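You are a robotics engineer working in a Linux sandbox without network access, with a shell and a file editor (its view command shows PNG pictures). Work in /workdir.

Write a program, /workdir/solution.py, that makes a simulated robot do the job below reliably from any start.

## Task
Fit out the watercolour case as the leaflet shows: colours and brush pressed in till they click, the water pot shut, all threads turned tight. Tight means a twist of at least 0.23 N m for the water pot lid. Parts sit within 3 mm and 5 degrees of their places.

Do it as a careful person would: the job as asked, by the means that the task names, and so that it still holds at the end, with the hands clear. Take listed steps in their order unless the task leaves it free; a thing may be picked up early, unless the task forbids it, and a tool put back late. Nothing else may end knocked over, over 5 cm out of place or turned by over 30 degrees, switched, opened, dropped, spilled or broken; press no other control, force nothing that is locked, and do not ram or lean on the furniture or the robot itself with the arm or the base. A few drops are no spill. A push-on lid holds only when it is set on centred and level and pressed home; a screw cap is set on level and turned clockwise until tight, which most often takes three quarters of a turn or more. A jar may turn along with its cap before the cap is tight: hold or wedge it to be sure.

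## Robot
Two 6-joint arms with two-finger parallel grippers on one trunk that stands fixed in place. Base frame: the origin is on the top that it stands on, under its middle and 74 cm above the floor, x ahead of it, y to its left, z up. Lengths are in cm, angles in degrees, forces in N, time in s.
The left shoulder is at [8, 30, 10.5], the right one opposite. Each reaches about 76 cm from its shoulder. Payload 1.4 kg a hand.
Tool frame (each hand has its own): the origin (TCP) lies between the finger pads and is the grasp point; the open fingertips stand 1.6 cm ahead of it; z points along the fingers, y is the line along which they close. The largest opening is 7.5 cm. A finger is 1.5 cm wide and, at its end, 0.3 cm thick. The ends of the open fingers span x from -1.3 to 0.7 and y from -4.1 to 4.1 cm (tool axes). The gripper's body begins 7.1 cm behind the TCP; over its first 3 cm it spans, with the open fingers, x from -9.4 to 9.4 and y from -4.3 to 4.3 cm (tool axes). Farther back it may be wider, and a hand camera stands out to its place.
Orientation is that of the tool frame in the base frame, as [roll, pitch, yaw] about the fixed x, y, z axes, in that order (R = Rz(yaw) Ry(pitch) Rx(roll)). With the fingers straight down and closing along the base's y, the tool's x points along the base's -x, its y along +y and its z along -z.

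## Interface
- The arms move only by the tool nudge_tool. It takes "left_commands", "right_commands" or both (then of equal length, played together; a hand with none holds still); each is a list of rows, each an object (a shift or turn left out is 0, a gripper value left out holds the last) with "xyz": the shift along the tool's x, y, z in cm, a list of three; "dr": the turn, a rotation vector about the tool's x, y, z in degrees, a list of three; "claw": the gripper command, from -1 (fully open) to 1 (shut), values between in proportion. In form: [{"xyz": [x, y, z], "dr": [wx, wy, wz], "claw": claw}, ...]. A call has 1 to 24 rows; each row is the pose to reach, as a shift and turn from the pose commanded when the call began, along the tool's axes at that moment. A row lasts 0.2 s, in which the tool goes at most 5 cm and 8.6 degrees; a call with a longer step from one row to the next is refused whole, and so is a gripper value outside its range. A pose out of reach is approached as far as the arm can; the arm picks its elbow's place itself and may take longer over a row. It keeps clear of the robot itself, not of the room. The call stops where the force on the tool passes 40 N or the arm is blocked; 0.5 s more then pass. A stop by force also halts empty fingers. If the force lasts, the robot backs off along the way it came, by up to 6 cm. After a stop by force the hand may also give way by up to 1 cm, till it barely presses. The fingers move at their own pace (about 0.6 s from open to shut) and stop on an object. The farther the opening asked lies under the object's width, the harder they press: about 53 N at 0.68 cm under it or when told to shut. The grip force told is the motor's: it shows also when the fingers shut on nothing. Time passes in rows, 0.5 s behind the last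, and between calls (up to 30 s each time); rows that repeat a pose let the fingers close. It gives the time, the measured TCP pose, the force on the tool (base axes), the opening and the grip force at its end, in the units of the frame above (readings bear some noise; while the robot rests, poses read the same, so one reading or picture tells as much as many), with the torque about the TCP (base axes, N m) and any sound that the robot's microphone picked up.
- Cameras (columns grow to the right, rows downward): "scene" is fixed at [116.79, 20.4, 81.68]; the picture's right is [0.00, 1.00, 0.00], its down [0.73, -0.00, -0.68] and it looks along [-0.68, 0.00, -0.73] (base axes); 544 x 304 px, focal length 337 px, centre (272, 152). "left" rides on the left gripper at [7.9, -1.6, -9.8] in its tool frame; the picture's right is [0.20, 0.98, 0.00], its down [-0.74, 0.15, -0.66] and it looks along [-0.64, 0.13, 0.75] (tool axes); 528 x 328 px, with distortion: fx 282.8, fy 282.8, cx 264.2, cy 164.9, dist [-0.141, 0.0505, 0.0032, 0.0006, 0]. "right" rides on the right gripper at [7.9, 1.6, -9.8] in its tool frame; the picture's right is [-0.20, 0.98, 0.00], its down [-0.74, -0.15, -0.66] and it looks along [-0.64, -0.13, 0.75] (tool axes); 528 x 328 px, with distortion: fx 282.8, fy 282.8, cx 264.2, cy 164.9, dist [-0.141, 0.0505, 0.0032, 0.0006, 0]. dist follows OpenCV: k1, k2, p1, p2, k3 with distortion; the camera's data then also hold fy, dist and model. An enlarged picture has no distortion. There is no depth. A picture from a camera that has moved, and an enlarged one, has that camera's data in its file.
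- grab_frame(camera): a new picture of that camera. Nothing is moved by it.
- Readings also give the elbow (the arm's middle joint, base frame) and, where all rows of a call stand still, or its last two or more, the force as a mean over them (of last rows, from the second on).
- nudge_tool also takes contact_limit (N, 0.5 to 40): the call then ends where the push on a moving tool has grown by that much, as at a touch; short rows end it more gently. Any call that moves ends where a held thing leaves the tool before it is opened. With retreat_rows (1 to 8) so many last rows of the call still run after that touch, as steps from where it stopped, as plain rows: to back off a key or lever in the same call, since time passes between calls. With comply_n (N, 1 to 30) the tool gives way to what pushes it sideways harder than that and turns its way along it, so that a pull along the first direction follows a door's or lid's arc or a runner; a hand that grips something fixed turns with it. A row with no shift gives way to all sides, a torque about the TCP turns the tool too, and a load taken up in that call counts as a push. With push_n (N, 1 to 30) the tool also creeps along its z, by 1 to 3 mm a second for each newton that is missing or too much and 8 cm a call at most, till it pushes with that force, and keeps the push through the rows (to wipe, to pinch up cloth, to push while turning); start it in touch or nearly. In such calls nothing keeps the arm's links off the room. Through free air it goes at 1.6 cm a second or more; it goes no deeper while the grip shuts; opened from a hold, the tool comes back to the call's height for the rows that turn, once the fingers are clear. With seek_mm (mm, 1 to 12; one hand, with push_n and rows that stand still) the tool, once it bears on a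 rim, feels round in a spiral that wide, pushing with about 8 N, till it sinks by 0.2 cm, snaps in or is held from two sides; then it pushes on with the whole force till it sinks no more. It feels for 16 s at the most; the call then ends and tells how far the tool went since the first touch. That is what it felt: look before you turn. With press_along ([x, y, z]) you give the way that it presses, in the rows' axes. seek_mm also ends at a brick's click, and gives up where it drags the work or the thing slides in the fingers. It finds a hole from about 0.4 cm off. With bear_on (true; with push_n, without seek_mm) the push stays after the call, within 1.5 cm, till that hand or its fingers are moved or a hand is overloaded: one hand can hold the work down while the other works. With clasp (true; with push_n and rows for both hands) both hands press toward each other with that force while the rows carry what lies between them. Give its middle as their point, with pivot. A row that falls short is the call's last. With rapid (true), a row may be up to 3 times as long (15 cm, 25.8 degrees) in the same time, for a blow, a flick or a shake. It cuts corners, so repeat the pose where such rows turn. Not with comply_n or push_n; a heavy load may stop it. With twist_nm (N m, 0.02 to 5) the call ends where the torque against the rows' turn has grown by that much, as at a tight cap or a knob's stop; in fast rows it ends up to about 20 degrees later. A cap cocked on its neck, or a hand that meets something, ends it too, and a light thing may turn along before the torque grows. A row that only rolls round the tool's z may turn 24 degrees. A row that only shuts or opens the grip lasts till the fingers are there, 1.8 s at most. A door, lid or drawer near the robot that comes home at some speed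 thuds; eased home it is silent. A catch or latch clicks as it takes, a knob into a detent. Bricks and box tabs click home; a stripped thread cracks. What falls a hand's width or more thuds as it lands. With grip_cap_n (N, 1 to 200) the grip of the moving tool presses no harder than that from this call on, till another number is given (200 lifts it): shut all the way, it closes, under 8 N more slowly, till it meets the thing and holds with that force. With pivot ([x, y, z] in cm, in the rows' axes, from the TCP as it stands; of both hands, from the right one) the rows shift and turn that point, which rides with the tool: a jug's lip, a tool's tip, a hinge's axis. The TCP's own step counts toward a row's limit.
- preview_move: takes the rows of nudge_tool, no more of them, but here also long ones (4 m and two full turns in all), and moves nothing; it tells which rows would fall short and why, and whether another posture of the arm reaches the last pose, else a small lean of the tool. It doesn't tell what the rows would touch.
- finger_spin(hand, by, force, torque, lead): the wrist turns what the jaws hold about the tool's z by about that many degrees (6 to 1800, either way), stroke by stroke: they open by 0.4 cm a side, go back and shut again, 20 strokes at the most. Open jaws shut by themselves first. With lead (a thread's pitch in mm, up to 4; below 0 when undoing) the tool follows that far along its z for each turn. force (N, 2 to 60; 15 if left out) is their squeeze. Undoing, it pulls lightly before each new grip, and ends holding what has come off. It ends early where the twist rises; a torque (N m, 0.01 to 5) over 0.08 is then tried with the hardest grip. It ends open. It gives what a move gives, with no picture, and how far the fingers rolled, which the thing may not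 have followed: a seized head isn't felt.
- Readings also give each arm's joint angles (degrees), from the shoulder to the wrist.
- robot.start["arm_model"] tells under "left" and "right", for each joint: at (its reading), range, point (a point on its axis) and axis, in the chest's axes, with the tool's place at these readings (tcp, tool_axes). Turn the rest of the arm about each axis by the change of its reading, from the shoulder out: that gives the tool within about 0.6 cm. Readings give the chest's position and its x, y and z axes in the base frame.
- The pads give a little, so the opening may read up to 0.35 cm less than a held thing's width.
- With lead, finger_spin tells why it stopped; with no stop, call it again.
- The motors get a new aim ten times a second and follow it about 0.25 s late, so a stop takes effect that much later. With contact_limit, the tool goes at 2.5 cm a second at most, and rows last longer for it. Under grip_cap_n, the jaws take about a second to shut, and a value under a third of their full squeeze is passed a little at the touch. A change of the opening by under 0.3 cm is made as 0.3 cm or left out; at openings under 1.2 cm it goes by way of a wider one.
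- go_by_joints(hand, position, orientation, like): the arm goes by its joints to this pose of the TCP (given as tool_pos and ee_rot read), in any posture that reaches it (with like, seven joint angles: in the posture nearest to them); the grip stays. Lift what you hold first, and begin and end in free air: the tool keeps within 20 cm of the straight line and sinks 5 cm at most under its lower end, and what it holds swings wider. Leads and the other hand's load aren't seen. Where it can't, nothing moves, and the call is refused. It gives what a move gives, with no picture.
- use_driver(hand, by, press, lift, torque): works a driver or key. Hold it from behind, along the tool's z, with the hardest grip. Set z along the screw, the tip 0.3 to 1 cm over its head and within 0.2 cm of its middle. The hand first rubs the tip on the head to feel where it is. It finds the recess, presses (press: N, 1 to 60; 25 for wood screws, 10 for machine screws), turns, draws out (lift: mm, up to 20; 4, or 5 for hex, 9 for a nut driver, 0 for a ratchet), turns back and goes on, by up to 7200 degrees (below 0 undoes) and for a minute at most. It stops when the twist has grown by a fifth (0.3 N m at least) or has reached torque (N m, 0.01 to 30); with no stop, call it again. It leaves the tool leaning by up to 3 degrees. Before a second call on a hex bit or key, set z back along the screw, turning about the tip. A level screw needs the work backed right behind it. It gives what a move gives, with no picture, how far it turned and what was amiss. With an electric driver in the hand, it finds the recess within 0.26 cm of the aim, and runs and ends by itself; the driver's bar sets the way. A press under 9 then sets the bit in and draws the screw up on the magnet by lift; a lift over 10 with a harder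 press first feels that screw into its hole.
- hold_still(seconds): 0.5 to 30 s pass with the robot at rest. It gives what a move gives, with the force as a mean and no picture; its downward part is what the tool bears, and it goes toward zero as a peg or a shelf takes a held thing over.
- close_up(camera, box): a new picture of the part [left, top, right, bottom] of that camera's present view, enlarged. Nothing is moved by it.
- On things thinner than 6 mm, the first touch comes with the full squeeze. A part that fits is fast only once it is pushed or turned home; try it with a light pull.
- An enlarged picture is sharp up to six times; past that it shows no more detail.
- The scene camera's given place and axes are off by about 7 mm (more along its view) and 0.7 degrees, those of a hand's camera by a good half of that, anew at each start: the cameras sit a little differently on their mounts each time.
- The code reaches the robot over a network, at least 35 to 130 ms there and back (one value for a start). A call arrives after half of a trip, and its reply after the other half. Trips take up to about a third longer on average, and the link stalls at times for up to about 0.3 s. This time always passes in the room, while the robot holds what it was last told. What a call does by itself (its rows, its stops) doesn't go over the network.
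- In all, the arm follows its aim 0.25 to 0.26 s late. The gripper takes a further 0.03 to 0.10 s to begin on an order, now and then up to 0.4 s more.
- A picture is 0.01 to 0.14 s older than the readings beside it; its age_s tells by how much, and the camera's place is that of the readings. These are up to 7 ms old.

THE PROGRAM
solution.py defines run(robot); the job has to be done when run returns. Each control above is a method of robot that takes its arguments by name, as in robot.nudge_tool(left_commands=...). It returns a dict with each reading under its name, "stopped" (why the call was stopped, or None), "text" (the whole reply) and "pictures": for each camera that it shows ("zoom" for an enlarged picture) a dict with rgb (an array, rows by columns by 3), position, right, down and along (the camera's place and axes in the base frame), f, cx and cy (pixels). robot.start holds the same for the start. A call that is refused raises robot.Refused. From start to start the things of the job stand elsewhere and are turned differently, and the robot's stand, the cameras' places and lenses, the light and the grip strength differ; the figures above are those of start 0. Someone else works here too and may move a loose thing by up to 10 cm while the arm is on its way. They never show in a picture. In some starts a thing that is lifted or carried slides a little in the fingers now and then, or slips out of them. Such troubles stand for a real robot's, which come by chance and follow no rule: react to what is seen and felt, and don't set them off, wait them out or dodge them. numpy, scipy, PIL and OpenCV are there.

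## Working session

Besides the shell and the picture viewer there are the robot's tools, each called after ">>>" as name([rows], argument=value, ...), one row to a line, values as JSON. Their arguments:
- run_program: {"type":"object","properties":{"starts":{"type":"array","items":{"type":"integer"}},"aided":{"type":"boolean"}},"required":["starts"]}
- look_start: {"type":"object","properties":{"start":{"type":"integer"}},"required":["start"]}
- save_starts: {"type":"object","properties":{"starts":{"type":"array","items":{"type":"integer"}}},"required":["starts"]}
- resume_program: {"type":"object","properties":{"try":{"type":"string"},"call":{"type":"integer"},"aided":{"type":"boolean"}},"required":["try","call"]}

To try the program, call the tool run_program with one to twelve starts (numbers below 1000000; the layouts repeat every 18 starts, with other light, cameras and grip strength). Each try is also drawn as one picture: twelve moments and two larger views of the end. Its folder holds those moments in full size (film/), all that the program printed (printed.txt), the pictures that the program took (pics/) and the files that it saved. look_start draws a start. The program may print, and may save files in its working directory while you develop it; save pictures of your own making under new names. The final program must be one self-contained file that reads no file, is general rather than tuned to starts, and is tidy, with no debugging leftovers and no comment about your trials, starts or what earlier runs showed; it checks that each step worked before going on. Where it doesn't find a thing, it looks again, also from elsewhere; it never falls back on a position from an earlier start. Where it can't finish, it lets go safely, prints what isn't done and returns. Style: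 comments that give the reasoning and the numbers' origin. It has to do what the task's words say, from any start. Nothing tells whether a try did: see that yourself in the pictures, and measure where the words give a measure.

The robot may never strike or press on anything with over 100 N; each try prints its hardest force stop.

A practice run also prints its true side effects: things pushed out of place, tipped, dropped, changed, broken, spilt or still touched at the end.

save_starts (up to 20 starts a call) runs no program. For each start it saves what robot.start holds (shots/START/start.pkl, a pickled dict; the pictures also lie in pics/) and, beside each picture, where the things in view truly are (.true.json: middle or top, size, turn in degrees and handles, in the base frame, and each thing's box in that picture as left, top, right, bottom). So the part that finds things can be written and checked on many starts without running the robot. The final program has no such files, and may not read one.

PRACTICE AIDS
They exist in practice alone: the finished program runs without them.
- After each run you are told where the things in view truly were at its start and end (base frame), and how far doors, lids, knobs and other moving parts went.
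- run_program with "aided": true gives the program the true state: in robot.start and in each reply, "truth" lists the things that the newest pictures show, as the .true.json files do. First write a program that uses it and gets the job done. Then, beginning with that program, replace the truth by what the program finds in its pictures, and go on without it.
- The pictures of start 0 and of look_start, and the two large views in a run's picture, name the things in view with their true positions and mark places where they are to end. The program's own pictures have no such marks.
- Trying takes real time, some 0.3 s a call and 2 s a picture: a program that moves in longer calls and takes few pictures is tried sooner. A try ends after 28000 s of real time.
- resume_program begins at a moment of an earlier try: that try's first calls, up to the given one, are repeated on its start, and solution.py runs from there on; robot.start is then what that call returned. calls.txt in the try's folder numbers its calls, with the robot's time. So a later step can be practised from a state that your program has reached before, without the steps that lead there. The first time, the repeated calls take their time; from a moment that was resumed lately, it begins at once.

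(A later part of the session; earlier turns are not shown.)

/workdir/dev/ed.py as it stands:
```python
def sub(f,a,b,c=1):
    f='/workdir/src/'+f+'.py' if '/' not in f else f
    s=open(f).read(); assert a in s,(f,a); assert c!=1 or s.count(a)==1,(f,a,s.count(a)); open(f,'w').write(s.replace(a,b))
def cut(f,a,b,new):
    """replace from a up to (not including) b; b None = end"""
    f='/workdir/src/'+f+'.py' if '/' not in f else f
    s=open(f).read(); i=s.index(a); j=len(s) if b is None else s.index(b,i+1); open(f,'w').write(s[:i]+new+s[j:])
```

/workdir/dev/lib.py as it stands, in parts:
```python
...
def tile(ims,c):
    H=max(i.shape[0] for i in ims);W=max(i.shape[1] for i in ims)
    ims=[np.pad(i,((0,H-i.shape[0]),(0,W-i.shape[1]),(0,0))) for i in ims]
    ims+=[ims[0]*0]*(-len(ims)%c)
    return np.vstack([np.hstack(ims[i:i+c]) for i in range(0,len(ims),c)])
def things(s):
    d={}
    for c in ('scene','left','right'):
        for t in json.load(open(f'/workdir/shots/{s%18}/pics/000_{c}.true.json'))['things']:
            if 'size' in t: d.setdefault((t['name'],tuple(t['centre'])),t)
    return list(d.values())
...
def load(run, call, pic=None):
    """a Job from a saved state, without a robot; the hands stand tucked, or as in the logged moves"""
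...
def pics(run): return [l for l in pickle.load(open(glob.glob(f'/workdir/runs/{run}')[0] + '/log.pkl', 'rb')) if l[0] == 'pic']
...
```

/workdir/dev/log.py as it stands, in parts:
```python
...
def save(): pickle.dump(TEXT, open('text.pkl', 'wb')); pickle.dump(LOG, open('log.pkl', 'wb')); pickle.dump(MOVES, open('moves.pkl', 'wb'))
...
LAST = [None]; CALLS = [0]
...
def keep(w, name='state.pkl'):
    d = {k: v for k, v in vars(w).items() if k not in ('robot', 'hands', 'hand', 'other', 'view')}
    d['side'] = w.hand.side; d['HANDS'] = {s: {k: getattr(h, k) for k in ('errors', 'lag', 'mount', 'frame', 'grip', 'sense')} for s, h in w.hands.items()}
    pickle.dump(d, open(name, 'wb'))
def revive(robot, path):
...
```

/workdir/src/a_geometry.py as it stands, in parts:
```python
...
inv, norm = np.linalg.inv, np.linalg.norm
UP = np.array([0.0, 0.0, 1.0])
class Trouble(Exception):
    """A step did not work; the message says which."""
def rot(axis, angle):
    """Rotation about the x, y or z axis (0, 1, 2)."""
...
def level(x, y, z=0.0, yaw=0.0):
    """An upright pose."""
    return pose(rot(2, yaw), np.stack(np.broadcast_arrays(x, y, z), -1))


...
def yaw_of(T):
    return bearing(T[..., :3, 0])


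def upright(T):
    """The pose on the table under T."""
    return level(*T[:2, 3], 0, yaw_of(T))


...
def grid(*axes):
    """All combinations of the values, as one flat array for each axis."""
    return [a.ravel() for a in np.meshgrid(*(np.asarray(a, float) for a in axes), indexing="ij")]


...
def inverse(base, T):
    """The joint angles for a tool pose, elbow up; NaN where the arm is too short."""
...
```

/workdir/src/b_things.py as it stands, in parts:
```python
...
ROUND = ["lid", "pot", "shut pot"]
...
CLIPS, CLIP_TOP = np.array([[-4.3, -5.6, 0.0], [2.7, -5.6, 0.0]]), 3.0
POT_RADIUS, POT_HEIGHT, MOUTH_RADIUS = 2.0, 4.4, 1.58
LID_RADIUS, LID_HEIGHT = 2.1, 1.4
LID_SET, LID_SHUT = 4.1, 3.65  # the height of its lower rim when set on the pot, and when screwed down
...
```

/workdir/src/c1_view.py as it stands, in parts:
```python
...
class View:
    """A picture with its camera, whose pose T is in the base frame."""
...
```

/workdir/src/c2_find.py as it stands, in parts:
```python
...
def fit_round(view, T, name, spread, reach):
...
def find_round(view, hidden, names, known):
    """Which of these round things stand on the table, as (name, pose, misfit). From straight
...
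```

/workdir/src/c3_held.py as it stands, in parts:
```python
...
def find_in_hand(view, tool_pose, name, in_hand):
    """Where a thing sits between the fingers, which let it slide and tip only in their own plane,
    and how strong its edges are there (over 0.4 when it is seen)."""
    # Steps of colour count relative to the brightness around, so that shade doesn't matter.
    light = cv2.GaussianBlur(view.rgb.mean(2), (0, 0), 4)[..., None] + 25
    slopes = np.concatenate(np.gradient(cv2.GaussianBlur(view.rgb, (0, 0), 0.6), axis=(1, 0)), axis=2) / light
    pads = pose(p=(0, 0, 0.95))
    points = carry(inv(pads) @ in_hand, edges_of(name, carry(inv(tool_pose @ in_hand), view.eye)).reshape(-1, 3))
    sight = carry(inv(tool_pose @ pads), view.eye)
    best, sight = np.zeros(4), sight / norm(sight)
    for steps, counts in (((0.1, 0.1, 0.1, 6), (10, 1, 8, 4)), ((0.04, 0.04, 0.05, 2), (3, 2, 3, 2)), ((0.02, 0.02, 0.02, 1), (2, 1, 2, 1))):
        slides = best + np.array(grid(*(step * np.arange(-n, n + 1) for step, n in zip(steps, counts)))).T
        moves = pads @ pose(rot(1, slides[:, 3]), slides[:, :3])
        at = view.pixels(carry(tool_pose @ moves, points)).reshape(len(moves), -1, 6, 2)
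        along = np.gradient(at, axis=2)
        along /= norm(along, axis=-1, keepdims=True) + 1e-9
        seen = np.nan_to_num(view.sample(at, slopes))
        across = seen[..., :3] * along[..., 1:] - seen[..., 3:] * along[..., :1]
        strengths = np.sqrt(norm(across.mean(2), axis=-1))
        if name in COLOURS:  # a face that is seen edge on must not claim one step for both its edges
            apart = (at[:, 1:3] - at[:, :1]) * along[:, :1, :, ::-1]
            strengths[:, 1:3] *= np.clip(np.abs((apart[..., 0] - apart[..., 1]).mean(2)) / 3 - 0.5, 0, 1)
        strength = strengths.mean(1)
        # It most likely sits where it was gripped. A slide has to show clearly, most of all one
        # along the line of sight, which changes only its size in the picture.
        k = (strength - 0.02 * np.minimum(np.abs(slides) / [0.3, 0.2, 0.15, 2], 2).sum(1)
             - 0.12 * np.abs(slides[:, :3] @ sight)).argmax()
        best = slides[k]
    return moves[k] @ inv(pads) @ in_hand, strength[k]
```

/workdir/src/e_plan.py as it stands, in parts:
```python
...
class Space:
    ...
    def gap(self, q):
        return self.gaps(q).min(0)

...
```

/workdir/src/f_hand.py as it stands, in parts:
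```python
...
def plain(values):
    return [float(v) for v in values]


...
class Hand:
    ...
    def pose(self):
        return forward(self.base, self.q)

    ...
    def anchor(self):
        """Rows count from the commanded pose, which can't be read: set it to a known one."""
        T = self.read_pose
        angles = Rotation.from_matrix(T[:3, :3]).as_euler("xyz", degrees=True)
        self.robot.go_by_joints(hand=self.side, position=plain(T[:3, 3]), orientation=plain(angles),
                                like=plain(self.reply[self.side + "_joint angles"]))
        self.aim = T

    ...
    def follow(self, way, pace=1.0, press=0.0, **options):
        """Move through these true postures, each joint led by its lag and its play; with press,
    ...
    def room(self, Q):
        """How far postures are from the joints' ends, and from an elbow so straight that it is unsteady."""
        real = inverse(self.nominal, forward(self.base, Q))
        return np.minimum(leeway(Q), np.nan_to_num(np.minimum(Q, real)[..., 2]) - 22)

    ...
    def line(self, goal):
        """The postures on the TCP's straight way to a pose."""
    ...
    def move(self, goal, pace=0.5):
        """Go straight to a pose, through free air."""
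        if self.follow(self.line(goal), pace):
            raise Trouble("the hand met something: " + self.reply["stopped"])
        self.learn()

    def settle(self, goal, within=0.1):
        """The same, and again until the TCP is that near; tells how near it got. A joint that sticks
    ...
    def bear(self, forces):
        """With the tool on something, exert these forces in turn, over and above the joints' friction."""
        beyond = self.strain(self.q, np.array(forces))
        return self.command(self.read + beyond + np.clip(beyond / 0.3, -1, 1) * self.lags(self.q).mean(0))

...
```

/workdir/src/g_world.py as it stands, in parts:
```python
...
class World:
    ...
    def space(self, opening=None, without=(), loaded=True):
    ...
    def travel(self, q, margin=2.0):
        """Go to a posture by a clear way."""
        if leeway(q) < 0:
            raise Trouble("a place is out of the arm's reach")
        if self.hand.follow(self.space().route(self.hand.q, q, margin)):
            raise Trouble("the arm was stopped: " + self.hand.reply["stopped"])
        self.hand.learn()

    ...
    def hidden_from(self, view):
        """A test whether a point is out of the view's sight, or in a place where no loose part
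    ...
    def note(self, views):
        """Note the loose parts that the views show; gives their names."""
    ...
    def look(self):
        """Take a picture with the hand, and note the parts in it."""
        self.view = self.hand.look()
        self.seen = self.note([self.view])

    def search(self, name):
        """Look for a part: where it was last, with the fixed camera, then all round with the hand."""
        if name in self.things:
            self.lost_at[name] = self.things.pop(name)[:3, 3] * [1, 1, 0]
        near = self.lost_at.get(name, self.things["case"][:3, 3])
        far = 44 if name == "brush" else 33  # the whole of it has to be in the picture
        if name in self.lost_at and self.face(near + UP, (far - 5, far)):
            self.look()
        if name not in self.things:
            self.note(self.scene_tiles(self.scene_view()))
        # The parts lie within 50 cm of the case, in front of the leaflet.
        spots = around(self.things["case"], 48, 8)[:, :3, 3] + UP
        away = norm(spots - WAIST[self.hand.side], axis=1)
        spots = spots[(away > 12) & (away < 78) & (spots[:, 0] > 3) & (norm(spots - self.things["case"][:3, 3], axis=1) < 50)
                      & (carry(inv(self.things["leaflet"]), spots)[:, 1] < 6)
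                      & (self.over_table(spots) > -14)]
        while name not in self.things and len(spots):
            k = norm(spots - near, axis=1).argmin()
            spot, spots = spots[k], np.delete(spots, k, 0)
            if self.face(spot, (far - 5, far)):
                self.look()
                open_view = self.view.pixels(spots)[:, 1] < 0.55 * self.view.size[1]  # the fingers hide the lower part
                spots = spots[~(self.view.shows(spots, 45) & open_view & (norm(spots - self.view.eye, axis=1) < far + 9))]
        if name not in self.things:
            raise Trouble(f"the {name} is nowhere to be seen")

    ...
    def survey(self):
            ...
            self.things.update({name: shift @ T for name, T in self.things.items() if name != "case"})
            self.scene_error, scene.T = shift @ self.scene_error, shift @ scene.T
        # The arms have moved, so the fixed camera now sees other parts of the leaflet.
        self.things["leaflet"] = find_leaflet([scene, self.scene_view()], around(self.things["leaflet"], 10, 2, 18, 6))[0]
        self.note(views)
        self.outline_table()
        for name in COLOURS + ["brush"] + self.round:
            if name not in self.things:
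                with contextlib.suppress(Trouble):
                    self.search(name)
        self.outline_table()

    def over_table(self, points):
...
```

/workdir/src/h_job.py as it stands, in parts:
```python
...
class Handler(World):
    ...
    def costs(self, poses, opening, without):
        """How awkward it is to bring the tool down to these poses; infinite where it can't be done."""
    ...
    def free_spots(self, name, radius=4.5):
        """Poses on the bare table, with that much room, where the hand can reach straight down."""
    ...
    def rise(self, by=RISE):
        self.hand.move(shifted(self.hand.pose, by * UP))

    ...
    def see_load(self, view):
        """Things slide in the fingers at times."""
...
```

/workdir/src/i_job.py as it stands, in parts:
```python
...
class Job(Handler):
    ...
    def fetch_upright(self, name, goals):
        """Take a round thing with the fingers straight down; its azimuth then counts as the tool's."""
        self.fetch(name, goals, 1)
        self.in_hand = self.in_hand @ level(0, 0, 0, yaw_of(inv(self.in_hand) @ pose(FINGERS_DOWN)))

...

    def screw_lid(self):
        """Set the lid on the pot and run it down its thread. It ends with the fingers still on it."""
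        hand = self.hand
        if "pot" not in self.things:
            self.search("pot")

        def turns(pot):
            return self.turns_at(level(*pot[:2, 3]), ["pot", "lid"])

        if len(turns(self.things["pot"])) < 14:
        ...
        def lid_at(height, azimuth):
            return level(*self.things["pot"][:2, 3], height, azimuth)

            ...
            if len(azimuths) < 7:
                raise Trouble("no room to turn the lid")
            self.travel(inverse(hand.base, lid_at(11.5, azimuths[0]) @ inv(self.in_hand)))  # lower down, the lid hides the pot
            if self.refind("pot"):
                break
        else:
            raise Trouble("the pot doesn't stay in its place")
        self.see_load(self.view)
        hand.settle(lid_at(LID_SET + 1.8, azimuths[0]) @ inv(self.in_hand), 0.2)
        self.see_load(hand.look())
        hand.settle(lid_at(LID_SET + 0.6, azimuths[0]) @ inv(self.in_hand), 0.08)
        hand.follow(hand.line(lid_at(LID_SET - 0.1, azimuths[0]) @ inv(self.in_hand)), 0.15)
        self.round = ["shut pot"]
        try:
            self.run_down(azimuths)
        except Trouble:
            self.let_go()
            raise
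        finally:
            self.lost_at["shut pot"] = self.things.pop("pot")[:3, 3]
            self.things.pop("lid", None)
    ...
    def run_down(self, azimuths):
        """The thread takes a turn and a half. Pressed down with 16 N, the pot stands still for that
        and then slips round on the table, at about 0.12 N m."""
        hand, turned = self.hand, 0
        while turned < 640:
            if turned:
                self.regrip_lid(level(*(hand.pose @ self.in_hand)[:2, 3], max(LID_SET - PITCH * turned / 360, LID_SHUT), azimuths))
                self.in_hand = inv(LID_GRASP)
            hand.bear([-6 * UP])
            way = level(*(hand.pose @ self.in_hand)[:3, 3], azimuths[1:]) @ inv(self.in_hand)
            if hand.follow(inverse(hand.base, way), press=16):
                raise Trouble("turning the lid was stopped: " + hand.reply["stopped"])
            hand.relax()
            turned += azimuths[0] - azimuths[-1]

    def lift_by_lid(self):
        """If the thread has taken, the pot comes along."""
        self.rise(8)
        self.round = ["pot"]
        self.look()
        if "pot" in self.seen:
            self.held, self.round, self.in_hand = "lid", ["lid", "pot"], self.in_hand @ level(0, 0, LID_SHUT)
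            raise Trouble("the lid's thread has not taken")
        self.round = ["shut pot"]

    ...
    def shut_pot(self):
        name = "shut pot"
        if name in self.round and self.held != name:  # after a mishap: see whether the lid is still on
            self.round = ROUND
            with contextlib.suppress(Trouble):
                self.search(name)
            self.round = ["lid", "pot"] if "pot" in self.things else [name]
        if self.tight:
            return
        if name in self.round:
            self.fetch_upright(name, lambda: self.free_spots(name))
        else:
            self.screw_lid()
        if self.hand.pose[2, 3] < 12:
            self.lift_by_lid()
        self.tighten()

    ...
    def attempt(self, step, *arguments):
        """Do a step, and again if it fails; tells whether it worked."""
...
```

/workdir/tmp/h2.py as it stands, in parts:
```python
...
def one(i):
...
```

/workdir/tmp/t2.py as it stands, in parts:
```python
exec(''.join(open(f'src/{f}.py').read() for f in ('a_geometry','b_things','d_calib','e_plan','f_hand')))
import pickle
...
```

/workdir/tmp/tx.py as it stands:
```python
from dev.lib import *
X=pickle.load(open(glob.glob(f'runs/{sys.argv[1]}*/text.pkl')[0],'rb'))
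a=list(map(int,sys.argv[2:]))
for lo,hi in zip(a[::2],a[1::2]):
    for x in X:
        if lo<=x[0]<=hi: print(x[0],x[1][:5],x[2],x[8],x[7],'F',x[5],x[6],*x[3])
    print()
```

```bash
cd /workdir && cat tmp/q22.py; ./py tmp/q22.py 047_start67 orange;  ./py tmp/tx.py 047_start67 146 166 | cut -c1-100| grep -v grab; ./py tmp/q22.py 047_start70 red;  ./py tmp/tx.py 047_start70 126 142 | cut -c1-100| grep -v grab; ./py tmp/tx.py 047_start70 290 298 | cut -c1-100| grep -v grab;
```

```text
from dev.lib import *
# the true place of a block relative to its well, in each picture of its step
run,name=sys.argv[1:3]
case=None
for p in pics(run):
    c=[t for t in p[10] or [] if t['name']=='watercolour case']
    if c: case=level(*c[0]['centre'][:2],0,c[0]['yaw'])
    if p[4]!=name: continue
    B=[t for t in p[10] if t['name']=='watercolour block']
    at=(p[2]@p[6])[:3,3] if p[8] else p[5][name][:3,3] if name in p[5] else None
    if at is None: continue
    t=min(B,key=lambda t:norm(np.array(t['centre'])-at-.8*UP))
    est=carry(inv(p[5]['case']),at+.8*UP)-WELLS[name]
    print('%.0f'%p[9],p[8],'true',carry(inv(case),t['centre'])-WELLS[name],'yaw %.0f'%wrap(t['yaw']-yaw_of(case),180),'tilt',t['tilt'],'est',est,t['centre'])
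148 None true [-27.39  12.14  -0.4 ] yaw -30 tilt 0 est [-27.68  12.06  -0.25] [24.6, 1.1, 0.8]
162 orange true [-0.2  -0.11  5.  ] yaw 0 tilt 2 est [ 0.18 -0.09  4.7 ] [39.4, -24.8, 6.2]
168 orange true [-0.34 -0.09  1.9 ] yaw 0 tilt 2 est [-0.06 -0.03  1.6 ] [39.3, -24.7, 3.1]
196 None true [-0.25 -0.03  1.  ] yaw 2 tilt 16 est [0.01 0.01 0.8 ] [39.4, -24.7, 2.2]
204 orange true [-0.37  0.13  5.1 ] yaw -1 tilt 18 est [0.17 0.14 4.88] [39.4, -24.5, 6.3]
211 orange true [ 0.02 -0.07  1.6 ] yaw -1 tilt 3 est [ 0.04 -0.01  1.52] [39.6, -24.9, 2.8]
214 orange true [-0.11 -0.05  1.6 ] yaw -1 tilt 3 est [-0.05 -0.01  1.56] [39.5, -24.8, 2.8]
146 nudge 166.9 follow [ 39.4  -24.73   4.33] F [-4.6, -2.4, -1.6] 3.08
147 nudge 167.8 follow [ 39.55 -24.72   4.48] F [-4.2, -0.6, -1.3] 3.08
149 nudge 169.3 follow [ 39.45 -24.71   3.82] F [1.3, -0.4, 7.2] 3.08
150 nudge 171.6 bear [ 39.37 -24.76   3.77] F [2.5, -0.1, 10.7] 3.08
151 nudge 172.6 bear [ 39.37 -24.78   3.74] F [4.0, -0.6, 14.9] 3.08
152 nudge 173.6 bear [ 39.36 -24.78   3.72] F [3.5, 0.9, 20.0] 3.08
153 nudge 174.5 bear [ 39.34 -24.79   3.66] F [1.9, 1.0, 22.8] 3.08
154 nudge 175.5 bear [ 39.12 -24.83   3.27] F [1.0, -0.4, 27.2] 3.08
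155 nudge 176.4 relax [ 39.34 -24.8    3.65] F [-1.6, 0.7, 2.3] 3.08
156 nudge 177.4 set_opening [ 39.36 -24.8    3.65] F [-1.9, -0.5, 0.7] 3.89
157 nudge 178.8 follow [ 39.55 -24.76   7.68] F [1.1, -0.5, -2.3] 3.89
158 nudge 181.3 follow [ 39.57 -24.76   8.43] F [6.9, 0.5, 0.7] 0.0
159 previ None hover [ 39.57 -24.76   8.43] F None None
160 nudge 182.6 follow [ 39.33 -24.82   4.71] F [0.3, 0.6, 1.8] 0.0
161 nudge 183.5 follow [ 39.74 -24.82   4.94] F [4.0, -0.5, 0.1] 0.0
162 nudge 184.7 follow [ 39.8  -24.83   4.56] F [-0.4, -0.2, 4.3] 0.0
163 nudge 185.6 bear [ 39.74 -24.86   4.5 ] F [-0.3, 0.2, 8.6] 0.0
164 nudge 186.6 bear [ 39.7  -24.87   4.42] F [-0.2, -1.0, 16.9] 0.0
165 nudge 187.6 bear [ 39.51 -24.86   4.21] F [1.8, -0.7, 22.4] 0.0
166 nudge 188.5 bear [ 39.39 -24.9    3.88] F [3.2, 0.3, 27.9] 0.0

109 None true [-24.63   6.82  -0.4 ] yaw -1 tilt 0 est [-18.14  11.96  -0.35] [30.1, -6.7, 0.8]
111 None true [-15.83   3.18  -0.4 ] yaw 7 tilt 0 est [-15.97   3.15  -0.33] [34.2, -15.3, 0.8]
120 red true [ 0.33 -0.43  4.7 ] yaw -1 tilt 0 est [ 0.19 -0.34  4.67] [43.8, -28.8, 5.9]
127 red true [-0.13  0.23  1.8 ] yaw 0 tilt 2 est [-0.03  0.12  1.76] [43.9, -28.0, 3.0]
131 red true [0.07 0.01 1.8 ] yaw 0 tilt 4 est [0.08 0.   1.69] [43.9, -28.3, 3.0]
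134 red true [0.01 0.08 1.7 ] yaw 0 tilt 3 est [0.02 0.05 1.61] [43.9, -28.2, 2.9]
126 nudge 135.7 follow [ 43.78 -28.13   3.48] F [-1.2, 1.0, 4.5] 3.09
127 nudge 138.1 bear [ 43.71 -28.15   3.35] F [4.7, -0.3, 10.2] 3.09
128 nudge 139.0 bear [ 43.69 -28.19   3.28] F [3.6, -0.2, 16.4] 3.09
129 nudge 140.0 bear [ 43.65 -28.2    3.24] F [-0.2, 0.0, 20.4] 3.09
130 nudge 140.9 bear [ 43.45 -28.21   3.05] F [1.8, 0.2, 25.8] 3.09
131 nudge 141.9 bear [ 43.42 -28.22   2.97] F [4.4, 0.9, 30.3] 3.09
132 nudge 143.0 relax [ 43.68 -28.19   3.29] F [2.0, 0.4, 5.1] 3.09
133 nudge 144.0 set_opening [ 43.69 -28.2    3.32] F [-0.1, 1.3, 0.2] 3.89
134 nudge 145.4 follow [ 43.71 -28.2    7.54] F [0.7, -0.4, -3.7] 3.89
135 nudge 147.9 follow [ 43.9  -28.45   8.43] F [-7.2, -0.2, -1.9] 0.0
136 previ None hover [ 43.9  -28.45   8.43] F None None
137 nudge 149.1 follow [ 43.58 -28.23   4.63] F [-1.4, -0.8, 2.0] 0.0
138 nudge 150.1 follow [ 43.99 -28.16   4.95] F [2.1, 0.1, -2.1] 0.0
139 nudge 151.3 follow [ 43.7  -28.26   4.44] F [0.3, 1.2, 6.1] 0.0
140 nudge 152.2 bear [ 43.65 -28.27   4.38] F [2.9, 0.2, 10.0] 0.0
141 nudge 153.2 bear [ 43.65 -28.32   4.25] F [2.9, 0.3, 19.8] 0.0 heard: snap
142 nudge 153.9 relax [ 43.7  -28.27   4.31] F [1.0, 0.1, 3.8] 0.0

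291 nudge 318.6 follow [ 40.36 -32.19   3.75] F [6.5, 1.3, 5.7] 2.09
292 nudge 321.0 bear [ 40.32 -32.23   3.71] F [1.4, -0.2, 8.1] 2.09
293 nudge 321.9 bear [ 40.32 -32.2    3.7 ] F [2.8, 0.8, 13.2] 2.09
294 nudge 322.9 bear [ 40.32 -32.19   3.67] F [2.6, 0.7, 18.6] 2.09
295 nudge 323.9 bear [ 40.23 -32.17   3.55] F [2.2, 1.9, 22.5] 2.09
296 nudge 324.9 bear [ 40.47 -32.19   3.38] F [0.8, -0.5, 5.1] 2.09 heard: snap
297 go_by 325.6 command [ 40.48 -32.2    3.39] F [0.2, -0.3, 1.4] 2.09
298 nudge 326.4 relax [ 40.48 -32.22   3.39] F [1.9, 0.1, 0.3] 2.09
```

```bash
cd /workdir && cat > tmp/e.py <<'EOF'
import sys; sys.path.insert(0,'dev')
from ed import *
sub('b_things', 'POT_RADIUS, POT_HEIGHT, MOUTH_RADIUS = 2.0, 4.4, 1.58', 'POT_RADIUS, POT_HEIGHT, NECK_RADIUS, MOUTH_RADIUS = 2.0, 4.4, 1.8, 1.58')
sub('c3_held', '''        # along the line of sight, which changes only its size in the picture.
        k = (strength - 0.02 * np.minimum(np.abs(slides) / [0.3, 0.2, 0.15, 2], 2).sum(1)
''', '''        # along the line of sight, which changes only its size in the picture, and a tip of the flat lid.
        k = (strength - 0.02 * np.minimum(np.abs(slides) / [0.3, 0.2, 0.15, 2], 2) @ [1, 1, 1, 2 if name == "lid" else 1]
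''')
sub('i_job', '''    def screw_lid(self):
''', '''    def set_lid_on(self, azimuth):
        """The lid has 0.1 cm of play on the neck, less than the hand may miss by, and it doesn't slide on
        the rim. So it comes down leaning, till its low edge hangs beside the neck. That edge draws the
        light pot along by some millimetres, which centres it, and the lid swings down level about it."""
        hand, seat = self.hand, level(*self.things["pot"][:2, 3], LID_SET - 0.05, azimuth)

        def leaning(out, rise=0.0, lean=20):
            return seat @ level(NECK_RADIUS + out, 0, rise) @ pose(rot(1, lean)) @ level(-NECK_RADIUS, 0) @ inv(self.in_hand)

        hand.settle(leaning(0.6, 0.9), 0.15)
        hand.follow(hand.line(leaning(0.6)), 0.15)
        hand.follow(hand.line(leaning(-0.6)), 0.08)
        hand.follow(inverse(hand.base, leaning(np.linspace(-0.6, -0.9, 11), 0, np.linspace(20, 0, 11))[1:]), 0.25)

    def screw_lid(self):
''')
sub('i_job', '''        hand.settle(lid_at(LID_SET + 1.8, azimuths[0]) @ inv(self.in_hand), 0.2)
        self.see_load(hand.look())
        hand.settle(lid_at(LID_SET + 0.6, azimuths[0]) @ inv(self.in_hand), 0.08)
        hand.follow(hand.line(lid_at(LID_SET - 0.1, azimuths[0]) @ inv(self.in_hand)), 0.15)
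''', '''        hand.move(lid_at(LID_SET + 2.5, azimuths[0]) @ inv(self.in_hand))
        self.see_load(hand.look())
        self.set_lid_on(azimuths[0])
''')
sub('i_job', '''            turned += azimuths[0] - azimuths[-1]
''', '''            turned += azimuths[0] - azimuths[-1]
            if (hand.pose @ self.in_hand)[2, 3] > LID_SET + 0.05:
                return  # it seems to ride on the rim, 0.3 cm higher, and would fall off if it were let go
''')
sub('i_job', '''        self.rise(8)
''', '''        self.rise(12)  # lower down, the lid hides a pot that stays behind
''')
sub('i_job', '''                self.search(name)
            self.round = ["lid", "pot"] if''', '''                self.search(name, "pot")
            self.round = ["lid", "pot"] if''')
sub('g_world', '''    def search(self, name):
        """Look for a part: where it was last, with the fixed camera, then all round with the hand."""
''', '''    def search(self, name, *instead):
        """Look for a part, till it or one of the others shows: where it was last, with the fixed
        camera, then all round with the hand."""
        def missing():
            return self.things.keys().isdisjoint({name, *instead})

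''')
sub('g_world', '''        if name not in self.things:
            self.note(self.scene_tiles''', '''        if missing():
            self.note(self.scene_tiles''')
sub('g_world', 'while name not in self.things and len(spots):', 'while missing() and len(spots):')
sub('g_world', '''        if name not in self.things:
            raise Trouble(f"the {name} is nowhere''', '''        if missing():
            raise Trouble(f"the {name} is nowhere''')
sub('f_hand', '''        """Rows count from the commanded pose, which can't be read: set it to a known one."""''',
'''        """Rows count from the commanded pose, which can't be read: set it to a known one. The robot
        refuses that close to its other hand; the readings then have to do, till learn finds them off."""''')
sub('f_hand', '''        self.robot.go_by_joints(hand=self.side, position=plain(T[:3, 3]), orientation=plain(angles),
                                like=plain(self.reply[self.side + "_joint angles"]))
''', '''        with contextlib.suppress(Trouble):
            self.robot.go_by_joints(hand=self.side, position=plain(T[:3, 3]), orientation=plain(angles),
                                    like=plain(self.reply[self.side + "_joint angles"]))
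''')
EOF
./py tmp/e.py; cat > dev/e22.py <<'EOF'

ERRS = [(0, 0.35, 0), (0, -0.35, 0.12), (-0.3, 0.2, -0.15), (0.3, -0.2, 0.15)]
n = int(open('/workdir/tmp/counter').read()); open('/workdir/tmp/counter', 'w').write(str(n + 1))
_set = Job.set_lid_on
def set_lid_on(self, az):
    global LID_SET
    e = ERRS[n % 4]; p0 = tr()[3]
    self.things['pot'] = self.things['pot'] @ pose(p=rot(2, az - yaw_of(self.things['pot'])) @ [*e[:2], 0])
    LID_SET += e[2]; _set(self, az); LID_SET -= e[2]
    self.hand.look(); print(e, 'z %.2f' % (self.hand.pose @ self.in_hand)[2, 3], ' true', *tr()[:3], 'pot moved', np.array(tr()[3]) - p0)
Job.set_lid_on = set_lid_on
def tr():
    d = {t['name']: t for t in LAST[0]}; l, p = d['water pot lid'], d['water pot']
    return np.array(l['centre']) - p['centre'], l['tilt'], p['tilt'], p['centre']
def run(robot):
    w = revive(robot, '/workdir/runs/048_start68/held.pkl')
    try:
        w.screw_lid(); print('z %.2f' % w.hand.pose[2, 3]); w.lift_by_lid(); print(tr())
    finally: keep(w); save()
EOF
echo 0 > tmp/counter; ./mk dev/log.py dev/e22.py
```

```text
(no output)
```

>>> resume_program(try="048_start68", call=453, aided=true)

```text
start 68: the program crashed; ended at 692 s after 45 calls; force stops 0; side effects: pancase lid is still touched; picture: runs/052_start68/film.png
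truly, at the start (base frame, cm): watercolour case middle [48.3, -39.6, 1.5], turned -48.0 degrees; water pot middle [69.9, -42.1, 2.2], turned -45.0 degrees; watercolour block middle [31.2, -30.9, 0.8], turned -80.0 degrees; watercolour block middle [30.2, -12.7, 0.8], turned -6.0 degrees; watercolour block middle [34.7, -20.0, 0.8], turned -26.0 degrees; watercolour block middle [51.4, -60.3, 0.8], turned -49.0 degrees; watercolour block middle [44.4, -18.4, 0.8], turned -45.0 degrees; watercolour block middle [66.0, -68.0, 0.8], turned -73.0 degrees; watercolour block middle [22.1, -29.2, 0.8], turned -45.0 degrees; watercolour block middle [35.9, -27.4, 0.8], turned -63.0 degrees; watercolour block middle [47.3, -58.2, 0.8], turned -48.0 degrees; watercolour block middle [18.8, -25.4, 0.8], turned -49.0 degrees; water pot lid middle [61.8, -53.0, 0.7], turned 128.0 degrees; travel brush middle [54.0, -25.1, 1.8], turned -38.0 degrees; etching press drive gear middle [51.1, 29.8, 7.0], turned to 0.0 degrees (shut 0.0, open 360.0); etching press roller middle [66.2, 45.0, 16.3], turned to 0.0 degrees (shut 0.0, open 360.0)
truly, at the end (base frame, cm): watercolour case middle [48.2, -39.8, 1.5], turned -48.0 degrees; water pot middle [30.2, -45.9, 2.2], turned 48.0 degrees; watercolour block middle [44.2, -28.7, 1.9], turned -48.0 degrees; watercolour block middle [46.8, -31.6, 1.9], turned -48.0 degrees; watercolour block middle [49.4, -34.5, 1.9], turned -48.0 degrees; watercolour block middle [52.1, -37.4, 1.9], turned -48.0 degrees; watercolour block middle [54.7, -40.3, 1.9], turned -48.0 degrees; watercolour block middle [40.4, -32.2, 1.9], turned -48.0 degrees; watercolour block middle [43.0, -35.1, 1.9], turned -48.0 degrees; watercolour block middle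 [45.6, -38.0, 1.9], turned -48.0 degrees; watercolour block middle [48.2, -40.9, 1.9], turned -49.0 degrees; watercolour block middle [50.8, -43.8, 1.9], turned -48.0 degrees; water pot lid middle [30.2, -45.9, 4.4], turned 171.0 degrees; travel brush middle [44.0, -43.4, 2.7], turned -48.0 degrees; brush rest middle [53.5, -24.7, 0.9], turned -38.0 degrees; etching press drive gear middle [51.1, 29.8, 7.0], turned to 0.0 degrees (shut 0.0, open 360.0)
truly, parts that move: etching press drive gear turns from 0 (shut) to 360 (open) degrees: 0 at the start, 0 to 0 on the way, 0 at the end; etching press roller turns from 0 (shut) to 360 (open) degrees: 0 at the start, 0 to 0 on the way, 0 at the end
(0, 0.35, 0) z 4.11  true [0.  0.1 2.7] 0 0 pot moved [-0.5 -0.7  0. ]
z 5.48
Traceback (most recent call last):
  File "solution.py", line 2317, in run
    w.screw_lid(); print('z %.2f' % w.hand.pose[2, 3]); w.lift_by_lid(); print(tr())
                                                        ~~~~~~~~~~~~~^^
  File "solution.py", line 2081, in lift_by_lid
    self.rise(12)  # lower down, the lid hides a pot that stays behind
    ~~~~~~~~~^^^^
  File "solution.py", line 1655, in rise
    self.hand.move(shifted(self.hand.pose, by * UP))
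    ~~~~~~~~~~~~~~^^^^^^^^^^^^^^^^^^^^^^^^^^^^^^^^^^
  File "solution.py", line 1128, in move
    if self.follow(self.line(goal), pace):
                   ~~~~~~~~~^^^^^^
  File "solution.py", line 1123, in line
    raise Trouble("the way leaves the arm's reach")
<run_path>.Trouble: the way leaves the arm's reach
```

>>> resume_program(try="048_start68", call=453, aided=true)

```text
start 68: the program ran to its end; ended at 694 s after 48 calls; force stops 0; side effects: pancase lid is still touched; picture: runs/053_start68/film.png
truly, at the start (base frame, cm): watercolour case middle [48.3, -39.6, 1.5], turned -48.0 degrees; water pot middle [69.9, -42.1, 2.2], turned -45.0 degrees; watercolour block middle [31.2, -30.9, 0.8], turned -80.0 degrees; watercolour block middle [30.2, -12.7, 0.8], turned -6.0 degrees; watercolour block middle [34.7, -20.0, 0.8], turned -26.0 degrees; watercolour block middle [51.4, -60.3, 0.8], turned -49.0 degrees; watercolour block middle [44.4, -18.4, 0.8], turned -45.0 degrees; watercolour block middle [66.0, -68.0, 0.8], turned -73.0 degrees; watercolour block middle [22.1, -29.2, 0.8], turned -45.0 degrees; watercolour block middle [35.9, -27.4, 0.8], turned -63.0 degrees; watercolour block middle [47.3, -58.2, 0.8], turned -48.0 degrees; watercolour block middle [18.8, -25.4, 0.8], turned -49.0 degrees; water pot lid middle [61.8, -53.0, 0.7], turned 128.0 degrees; travel brush middle [54.0, -25.1, 1.8], turned -38.0 degrees; etching press drive gear middle [51.1, 29.8, 7.0], turned to 0.0 degrees (shut 0.0, open 360.0); etching press roller middle [66.2, 45.0, 16.3], turned to 0.0 degrees (shut 0.0, open 360.0)
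truly, at the end (base frame, cm): watercolour case middle [48.2, -39.8, 1.5], turned -48.0 degrees; water pot middle [31.7, -46.2, 14.0], turned 70.0 degrees; watercolour block middle [44.2, -28.7, 1.9], turned -48.0 degrees; watercolour block middle [46.8, -31.6, 1.9], turned -48.0 degrees; watercolour block middle [49.4, -34.5, 1.9], turned -48.0 degrees; watercolour block middle [52.1, -37.4, 1.9], turned -48.0 degrees; watercolour block middle [54.7, -40.3, 1.9], turned -48.0 degrees; watercolour block middle [40.4, -32.2, 1.9], turned -48.0 degrees; watercolour block middle [43.0, -35.1, 1.9], turned -48.0 degrees; watercolour block middle [45.6, -38.0, 1.9], turned -48.0 degrees; watercolour block middle [48.2, -40.9, 1.9], turned -49.0 degrees; watercolour block middle [50.8, -43.8, 1.9], turned -48.0 degrees; water pot lid middle [31.7, -46.2, 16.2], turned 170.0 degrees; travel brush middle [44.0, -43.4, 2.7], turned -48.0 degrees; brush rest middle [53.5, -24.7, 0.9], turned -38.0 degrees; etching press drive gear middle [51.1, 29.8, 7.0], turned to 0.0 degrees (shut 0.0, open 360.0)
truly, parts that move: etching press drive gear turns from 0 (shut) to 360 (open) degrees: 0 at the start, 0 to 0 on the way, 0 at the end; etching press roller turns from 0 (shut) to 360 (open) degrees: 0 at the start, 0 to 0 on the way, 0 at the end
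(0, -0.35, 0.12) z 4.33  true [ 0.3 -0.2  2.9] 0 0 pot moved [-0.2 -0.9  0. ]
z 5.37
(array([0. , 0. , 2.2]), 1, 1, [31.7, -46.2, 14.0])
```

```bash
cd /workdir && cat > tmp/e.py <<'EOF'
import sys; sys.path.insert(0,'dev')
from ed import *
s=open('src/i_job.py').read()
a=s.index('        hand, seat = self.hand, level(*self.things["pot"][:2, 3], LID_SET - 0.05'); b=s.index('    def screw_lid')
s=s[:a]+'''        hand, sides = self.hand, np.arange(0, 360, 30)[:, None]
        # How far that edge is outside the neck and below its rim, and the lean: over, down, in, and the swing.
        out, below, lean = np.r_[[[0.9, -0.5, 25], [0.9, 0.55, 25]], np.linspace([-0.6, 0.55, 25], [-0.9, 0.45, 0], 11)].T
        ways = (level(*self.things["pot"][:2, 3], POT_HEIGHT, sides) @ level(NECK_RADIUS + out, 0, -below)
                @ pose(rot(1, lean)) @ level(-NECK_RADIUS, 0, 0, azimuth - sides) @ inv(self.in_hand))
        over, down, hooked, *swing = ways[self.costs(ways[:, 1], hand.opening, ["pot", "lid"]).argmin()]
        hand.settle(over, 0.15)
        hand.follow(hand.line(down), 0.15)
        hand.follow(hand.line(hooked), 0.1)
        hand.follow(inverse(hand.base, np.array(swing)), 0.25)

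'''+s[b:]
open('src/i_job.py','w').write(s)
sub('i_job', '''        """If the thread has taken, the pot comes along."""
        self.rise(12)  # lower down, the lid hides a pot that stays behind
''', '''        """If the thread has taken, the pot comes along. One that stays behind comes out from under the
        lid as the hand goes up and back."""
        self.rise()
        back, up = grid([0, 2, 4], [0, 2, 4, 6])
        Q = inverse(self.hand.base, self.hand.pose @ level(-back, 0, -up))
        self.travel(Q[np.argmax((up + back) * (self.hand.room(Q) > 3) * (self.space().gap(Q) > 2))])
''')
sub('dev/e22.py', 'LID_SET += e[2]; _set(self, az); LID_SET -= e[2]', 'POT_HEIGHT += e[2]; _set(self, az); POT_HEIGHT -= e[2]')
sub('dev/e22.py', 'global LID_SET', 'global POT_HEIGHT')
sub('dev/e22.py', '[(0, 0.35, 0), (0, -0.35, 0.12), (-0.3, 0.2, -0.15), (0.3, -0.2, 0.15)]', '[(0, -0.35, 0.12), (-0.3, 0.2, -0.15), (0.3, -0.2, 0.15), (0.1, 0.35, 0)]')
sub('dev/e22.py', "        w.screw_lid();", "        if n: Job.run_down = lambda s, a: s.hand.bear([-6 * UP])\n        w.screw_lid();")
EOF
./py tmp/e.py; echo 0 > tmp/counter; ./mk dev/log.py dev/e22.py
```

```text
(no output)
```

>>> resume_program(try="048_start68", call=453, aided=true)

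```text
start 68: the program ran to its end; ended at 697 s after 50 calls; force stops 0; side effects: pancase lid is still touched; picture: runs/054_start68/film.png
truly, at the start (base frame, cm): watercolour case middle [48.3, -39.6, 1.5], turned -48.0 degrees; water pot middle [69.9, -42.1, 2.2], turned -45.0 degrees; watercolour block middle [31.2, -30.9, 0.8], turned -80.0 degrees; watercolour block middle [30.2, -12.7, 0.8], turned -6.0 degrees; watercolour block middle [34.7, -20.0, 0.8], turned -26.0 degrees; watercolour block middle [51.4, -60.3, 0.8], turned -49.0 degrees; watercolour block middle [44.4, -18.4, 0.8], turned -45.0 degrees; watercolour block middle [66.0, -68.0, 0.8], turned -73.0 degrees; watercolour block middle [22.1, -29.2, 0.8], turned -45.0 degrees; watercolour block middle [35.9, -27.4, 0.8], turned -63.0 degrees; watercolour block middle [47.3, -58.2, 0.8], turned -48.0 degrees; watercolour block middle [18.8, -25.4, 0.8], turned -49.0 degrees; water pot lid middle [61.8, -53.0, 0.7], turned 128.0 degrees; travel brush middle [54.0, -25.1, 1.8], turned -38.0 degrees; etching press drive gear middle [51.1, 29.8, 7.0], turned to 0.0 degrees (shut 0.0, open 360.0); etching press roller middle [66.2, 45.0, 16.3], turned to 0.0 degrees (shut 0.0, open 360.0)
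truly, at the end (base frame, cm): watercolour case middle [48.2, -39.8, 1.5], turned -48.0 degrees; water pot middle [28.5, -49.8, 12.2], turned 111.0 degrees; watercolour block middle [44.2, -28.7, 1.9], turned -48.0 degrees; watercolour block middle [46.8, -31.6, 1.9], turned -48.0 degrees; watercolour block middle [49.4, -34.5, 1.9], turned -48.0 degrees; watercolour block middle [52.1, -37.4, 1.9], turned -48.0 degrees; watercolour block middle [54.7, -40.3, 1.9], turned -48.0 degrees; watercolour block middle [40.4, -32.2, 1.9], turned -48.0 degrees; watercolour block middle [43.0, -35.1, 1.9], turned -48.0 degrees; watercolour block middle [45.6, -38.0, 1.9], turned -48.0 degrees; watercolour block middle [48.2, -40.9, 1.9], turned -49.0 degrees; watercolour block middle [50.8, -43.8, 1.9], turned -48.0 degrees; water pot lid middle [28.6, -49.8, 14.3], turned 170.0 degrees; travel brush middle [44.0, -43.4, 2.7], turned -48.0 degrees; etching press drive gear middle [51.1, 29.8, 7.0], turned to 0.0 degrees (shut 0.0, open 360.0); brush rest middle [53.5, -24.7, 0.9], turned -38.0 degrees
truly, parts that move: etching press drive gear turns from 0 (shut) to 360 (open) degrees: 0 at the start, 0 to 0 on the way, 0 at the end; etching press roller turns from 0 (shut) to 360 (open) degrees: 0 at the start, 0 to 0 on the way, 0 at the end
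(0, -0.35, 0.12) z 4.30  true [0.5 0.1 2.9] 1 1 pot moved [ 0.  -1.2  0. ]
z 5.33
(array([0. , 0. , 2.1]), 2, 2, [28.6, -49.8, 12.2])
```

>>> resume_program(try="048_start68", call=453, aided=true)

```text
start 68: the program ran to its end; ended at 622 s after 17 calls; force stops 0; side effects: pancase lid is still touched; picture: runs/055_start68/film.png
truly, at the start (base frame, cm): watercolour case middle [48.3, -39.6, 1.5], turned -48.0 degrees; water pot middle [69.9, -42.1, 2.2], turned -45.0 degrees; watercolour block middle [31.2, -30.9, 0.8], turned -80.0 degrees; watercolour block middle [30.2, -12.7, 0.8], turned -6.0 degrees; watercolour block middle [34.7, -20.0, 0.8], turned -26.0 degrees; watercolour block middle [51.4, -60.3, 0.8], turned -49.0 degrees; watercolour block middle [44.4, -18.4, 0.8], turned -45.0 degrees; watercolour block middle [66.0, -68.0, 0.8], turned -73.0 degrees; watercolour block middle [22.1, -29.2, 0.8], turned -45.0 degrees; watercolour block middle [35.9, -27.4, 0.8], turned -63.0 degrees; watercolour block middle [47.3, -58.2, 0.8], turned -48.0 degrees; watercolour block middle [18.8, -25.4, 0.8], turned -49.0 degrees; water pot lid middle [61.8, -53.0, 0.7], turned 128.0 degrees; travel brush middle [54.0, -25.1, 1.8], turned -38.0 degrees; etching press drive gear middle [51.1, 29.8, 7.0], turned to 0.0 degrees (shut 0.0, open 360.0); etching press roller middle [66.2, 45.0, 16.3], turned to 0.0 degrees (shut 0.0, open 360.0)
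truly, at the end (base frame, cm): watercolour case middle [48.2, -39.8, 1.5], turned -48.0 degrees; water pot middle [33.5, -43.5, 11.8], turned 9.0 degrees; watercolour block middle [44.2, -28.7, 1.9], turned -48.0 degrees; watercolour block middle [46.8, -31.6, 1.9], turned -48.0 degrees; watercolour block middle [49.4, -34.5, 1.9], turned -48.0 degrees; watercolour block middle [52.1, -37.4, 1.9], turned -48.0 degrees; watercolour block middle [54.7, -40.3, 1.9], turned -48.0 degrees; watercolour block middle [40.4, -32.2, 1.9], turned -48.0 degrees; watercolour block middle [43.0, -35.1, 1.9], turned -48.0 degrees; watercolour block middle [45.6, -38.0, 1.9], turned -48.0 degrees; watercolour block middle [48.2, -40.9, 1.9], turned -49.0 degrees; watercolour block middle [50.8, -43.8, 1.9], turned -48.0 degrees; water pot lid middle [33.5, -43.5, 14.4], turned -72.0 degrees; travel brush middle [44.0, -43.4, 2.7], turned -48.0 degrees; brush rest middle [53.5, -24.7, 0.9], turned -38.0 degrees; etching press drive gear middle [51.1, 29.8, 7.0], turned to 0.0 degrees (shut 0.0, open 360.0)
truly, parts that move: etching press drive gear turns from 0 (shut) to 360 (open) degrees: 0 at the start, 0 to 0 on the way, 0 at the end; etching press roller turns from 0 (shut) to 360 (open) degrees: 0 at the start, 0 to 0 on the way, 0 at the end
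(-0.3, 0.2, -0.15) z 4.00  true [0.  0.  2.6] 1 1 pot moved [-0.1 -1.4  0. ]
z 5.73
(array([0. , 0. , 2.6]), 1, 1, [33.5, -43.5, 11.8])
```

>>> resume_program(try="048_start68", call=453, aided=true)

```text
start 68: the program ran to its end; ended at 622 s after 17 calls; force stops 0; side effects: pancase lid is still touched; picture: runs/056_start68/film.png
truly, at the start (base frame, cm): watercolour case middle [48.3, -39.6, 1.5], turned -48.0 degrees; water pot middle [69.9, -42.1, 2.2], turned -45.0 degrees; watercolour block middle [31.2, -30.9, 0.8], turned -80.0 degrees; watercolour block middle [30.2, -12.7, 0.8], turned -6.0 degrees; watercolour block middle [34.7, -20.0, 0.8], turned -26.0 degrees; watercolour block middle [51.4, -60.3, 0.8], turned -49.0 degrees; watercolour block middle [44.4, -18.4, 0.8], turned -45.0 degrees; watercolour block middle [66.0, -68.0, 0.8], turned -73.0 degrees; watercolour block middle [22.1, -29.2, 0.8], turned -45.0 degrees; watercolour block middle [35.9, -27.4, 0.8], turned -63.0 degrees; watercolour block middle [47.3, -58.2, 0.8], turned -48.0 degrees; watercolour block middle [18.8, -25.4, 0.8], turned -49.0 degrees; water pot lid middle [61.8, -53.0, 0.7], turned 128.0 degrees; travel brush middle [54.0, -25.1, 1.8], turned -38.0 degrees; etching press drive gear middle [51.1, 29.8, 7.0], turned to 0.0 degrees (shut 0.0, open 360.0); etching press roller middle [66.2, 45.0, 16.3], turned to 0.0 degrees (shut 0.0, open 360.0)
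truly, at the end (base frame, cm): watercolour case middle [48.2, -39.8, 1.5], turned -48.0 degrees; water pot middle [32.2, -46.9, 2.2], turned 17.0 degrees; watercolour block middle [44.2, -28.7, 1.9], turned -48.0 degrees; watercolour block middle [46.8, -31.6, 1.9], turned -48.0 degrees; watercolour block middle [49.4, -34.5, 1.9], turned -48.0 degrees; watercolour block middle [52.1, -37.4, 1.9], turned -48.0 degrees; watercolour block middle [54.7, -40.3, 1.9], turned -48.0 degrees; watercolour block middle [40.4, -32.2, 1.9], turned -48.0 degrees; watercolour block middle [43.0, -35.1, 1.9], turned -48.0 degrees; watercolour block middle [45.6, -38.0, 1.9], turned -48.0 degrees; watercolour block middle [48.2, -40.9, 1.9], turned -49.0 degrees; watercolour block middle [50.8, -43.8, 1.9], turned -48.0 degrees; water pot lid middle [33.9, -43.0, 14.9], turned -72.0 degrees; travel brush middle [44.0, -43.4, 2.7], turned -48.0 degrees; brush rest middle [53.5, -24.7, 0.9], turned -38.0 degrees; etching press drive gear middle [51.1, 29.8, 7.0], turned to 0.0 degrees (shut 0.0, open 360.0)
truly, parts that move: etching press drive gear turns from 0 (shut) to 360 (open) degrees: 0 at the start, 0 to 0 on the way, 0 at the end; etching press roller turns from 0 (shut) to 360 (open) degrees: 0 at the start, 0 to 0 on the way, 0 at the end
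(0.3, -0.2, 0.15) z 4.30  true [0.5 0.1 2.9] 0 0 pot moved [ 0.  -0.8  0. ]
z 6.06
(array([ 1.7,  3.9, 12.7]), 0, 0, [32.2, -46.9, 2.2])
```

```bash
cd /workdir && cat > tmp/q34.py <<'EOF'
from dev.lib import *
ims=[]
for run in ('056_start68','055_start68','054_start68'):
    p=pics(run)[-1]; v=View(p[1]); ims.append(p[1]['rgb'])
    w=load(run,None); w.round=['pot']
    print(run,[(n,T[:3,3],m) for n,T,m in find_round(v,w.hidden_from(v),['pot'],w.things)], w.things.keys()&set(ROUND), w.seen, w.held)
    t=[t for t in p[10] if t['name']=='water pot'][0]
    f=fit_round(v,level(*t['centre'][:2]),'pot',(1,1,.3,0,0,0),10); print(f.share)
wr(tile(ims,3))
EOF
./py tmp/q34.py
```

```text
056_start68 [] set() set() shut pot
0.4722222222222222
055_start68 [] set() set() shut pot
0.0
054_start68 [] set() set() shut pot
0.0
```

View /workdir/tmp/a.png

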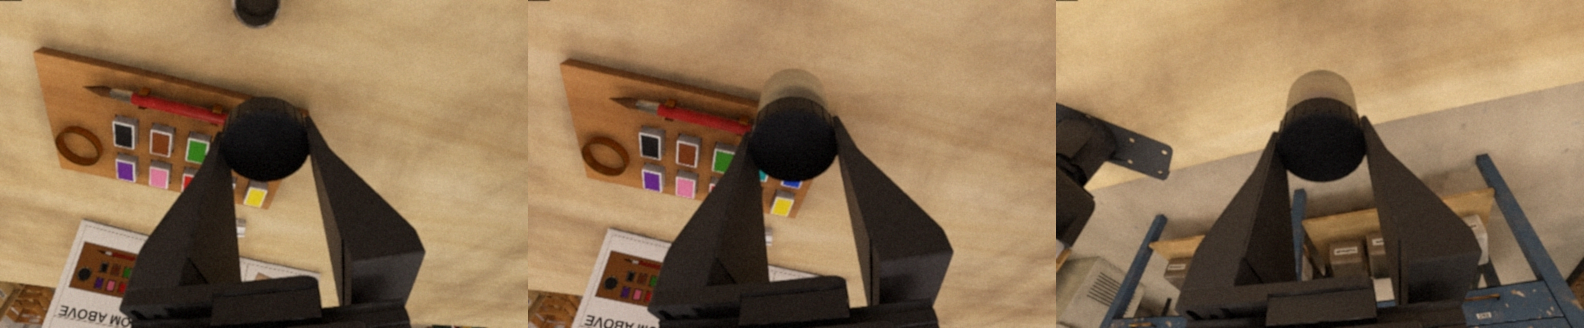

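```bash
cd /workdir && cat > tmp/e.py <<'EOF'
import sys; sys.path.insert(0,'dev')
from ed import *
s=open('src/i_job.py').read()
a=s.index('        """If the thread has taken, the pot comes along.'); b=s.index('        self.round = ["pot"]\n        self.look()')
s=s[:a]+'''        """If the thread has taken, the pot comes along. One that stays behind shows clear of the lid
        and of the picture's edge from 8 cm up and 1.5 cm back, or from 4 and 3."""
        self.rise(2)
        back, up = grid(np.arange(0, 3.1, 0.5), [8, 6, 4])
        Q = inverse(self.hand.base, upright(self.hand.pose @ self.in_hand) @ level(back, 0, up) @ inv(self.in_hand))
        awkward = (self.hand.room(Q) < 3) | (self.space().gap(Q) < 2)
        self.travel(Q[np.argmin(np.abs(back + 0.4 * up - 4.7) + 9 * awkward)])
'''+s[b:]
open('src/i_job.py','w').write(s)
sub('i_job', '''        if name in self.round:
            self.fetch_upright(name, lambda: self.free_spots(name))
        else:
            self.screw_lid()
        if self.hand.pose[2, 3] < 12:
            self.lift_by_lid()
''', '''        if self.held != name:
            if name in self.round:
                self.fetch_upright(name, lambda: self.free_spots(name))
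            else:
                self.screw_lid()
            self.lift_by_lid()
''')
s=open('dev/e22.py').read()
s=s[:s.index('def run(robot)')]+'''
_rd = Job.run_down
def rd(s, a):
    global n
    if n == 2: n = 9; ERRS[1] = (0, 0, 0); return s.hand.bear([-6 * UP])
    return _rd(s, a)
Job.run_down = rd
def run(robot):
    w = revive(robot, '/workdir/runs/048_start68/held.pkl')
    try:
        w.attempt(w.shut_pot); print(tr()); w.attempt(w.seat_pot); w.attempt(w.clear_off)
    finally: keep(w); save()
'''
open('dev/e22.py','w').write(s)
EOF
./py tmp/e.py; echo 2 > tmp/counter; ./mk dev/log.py dev/e22.py
```

```text
(no output)
```

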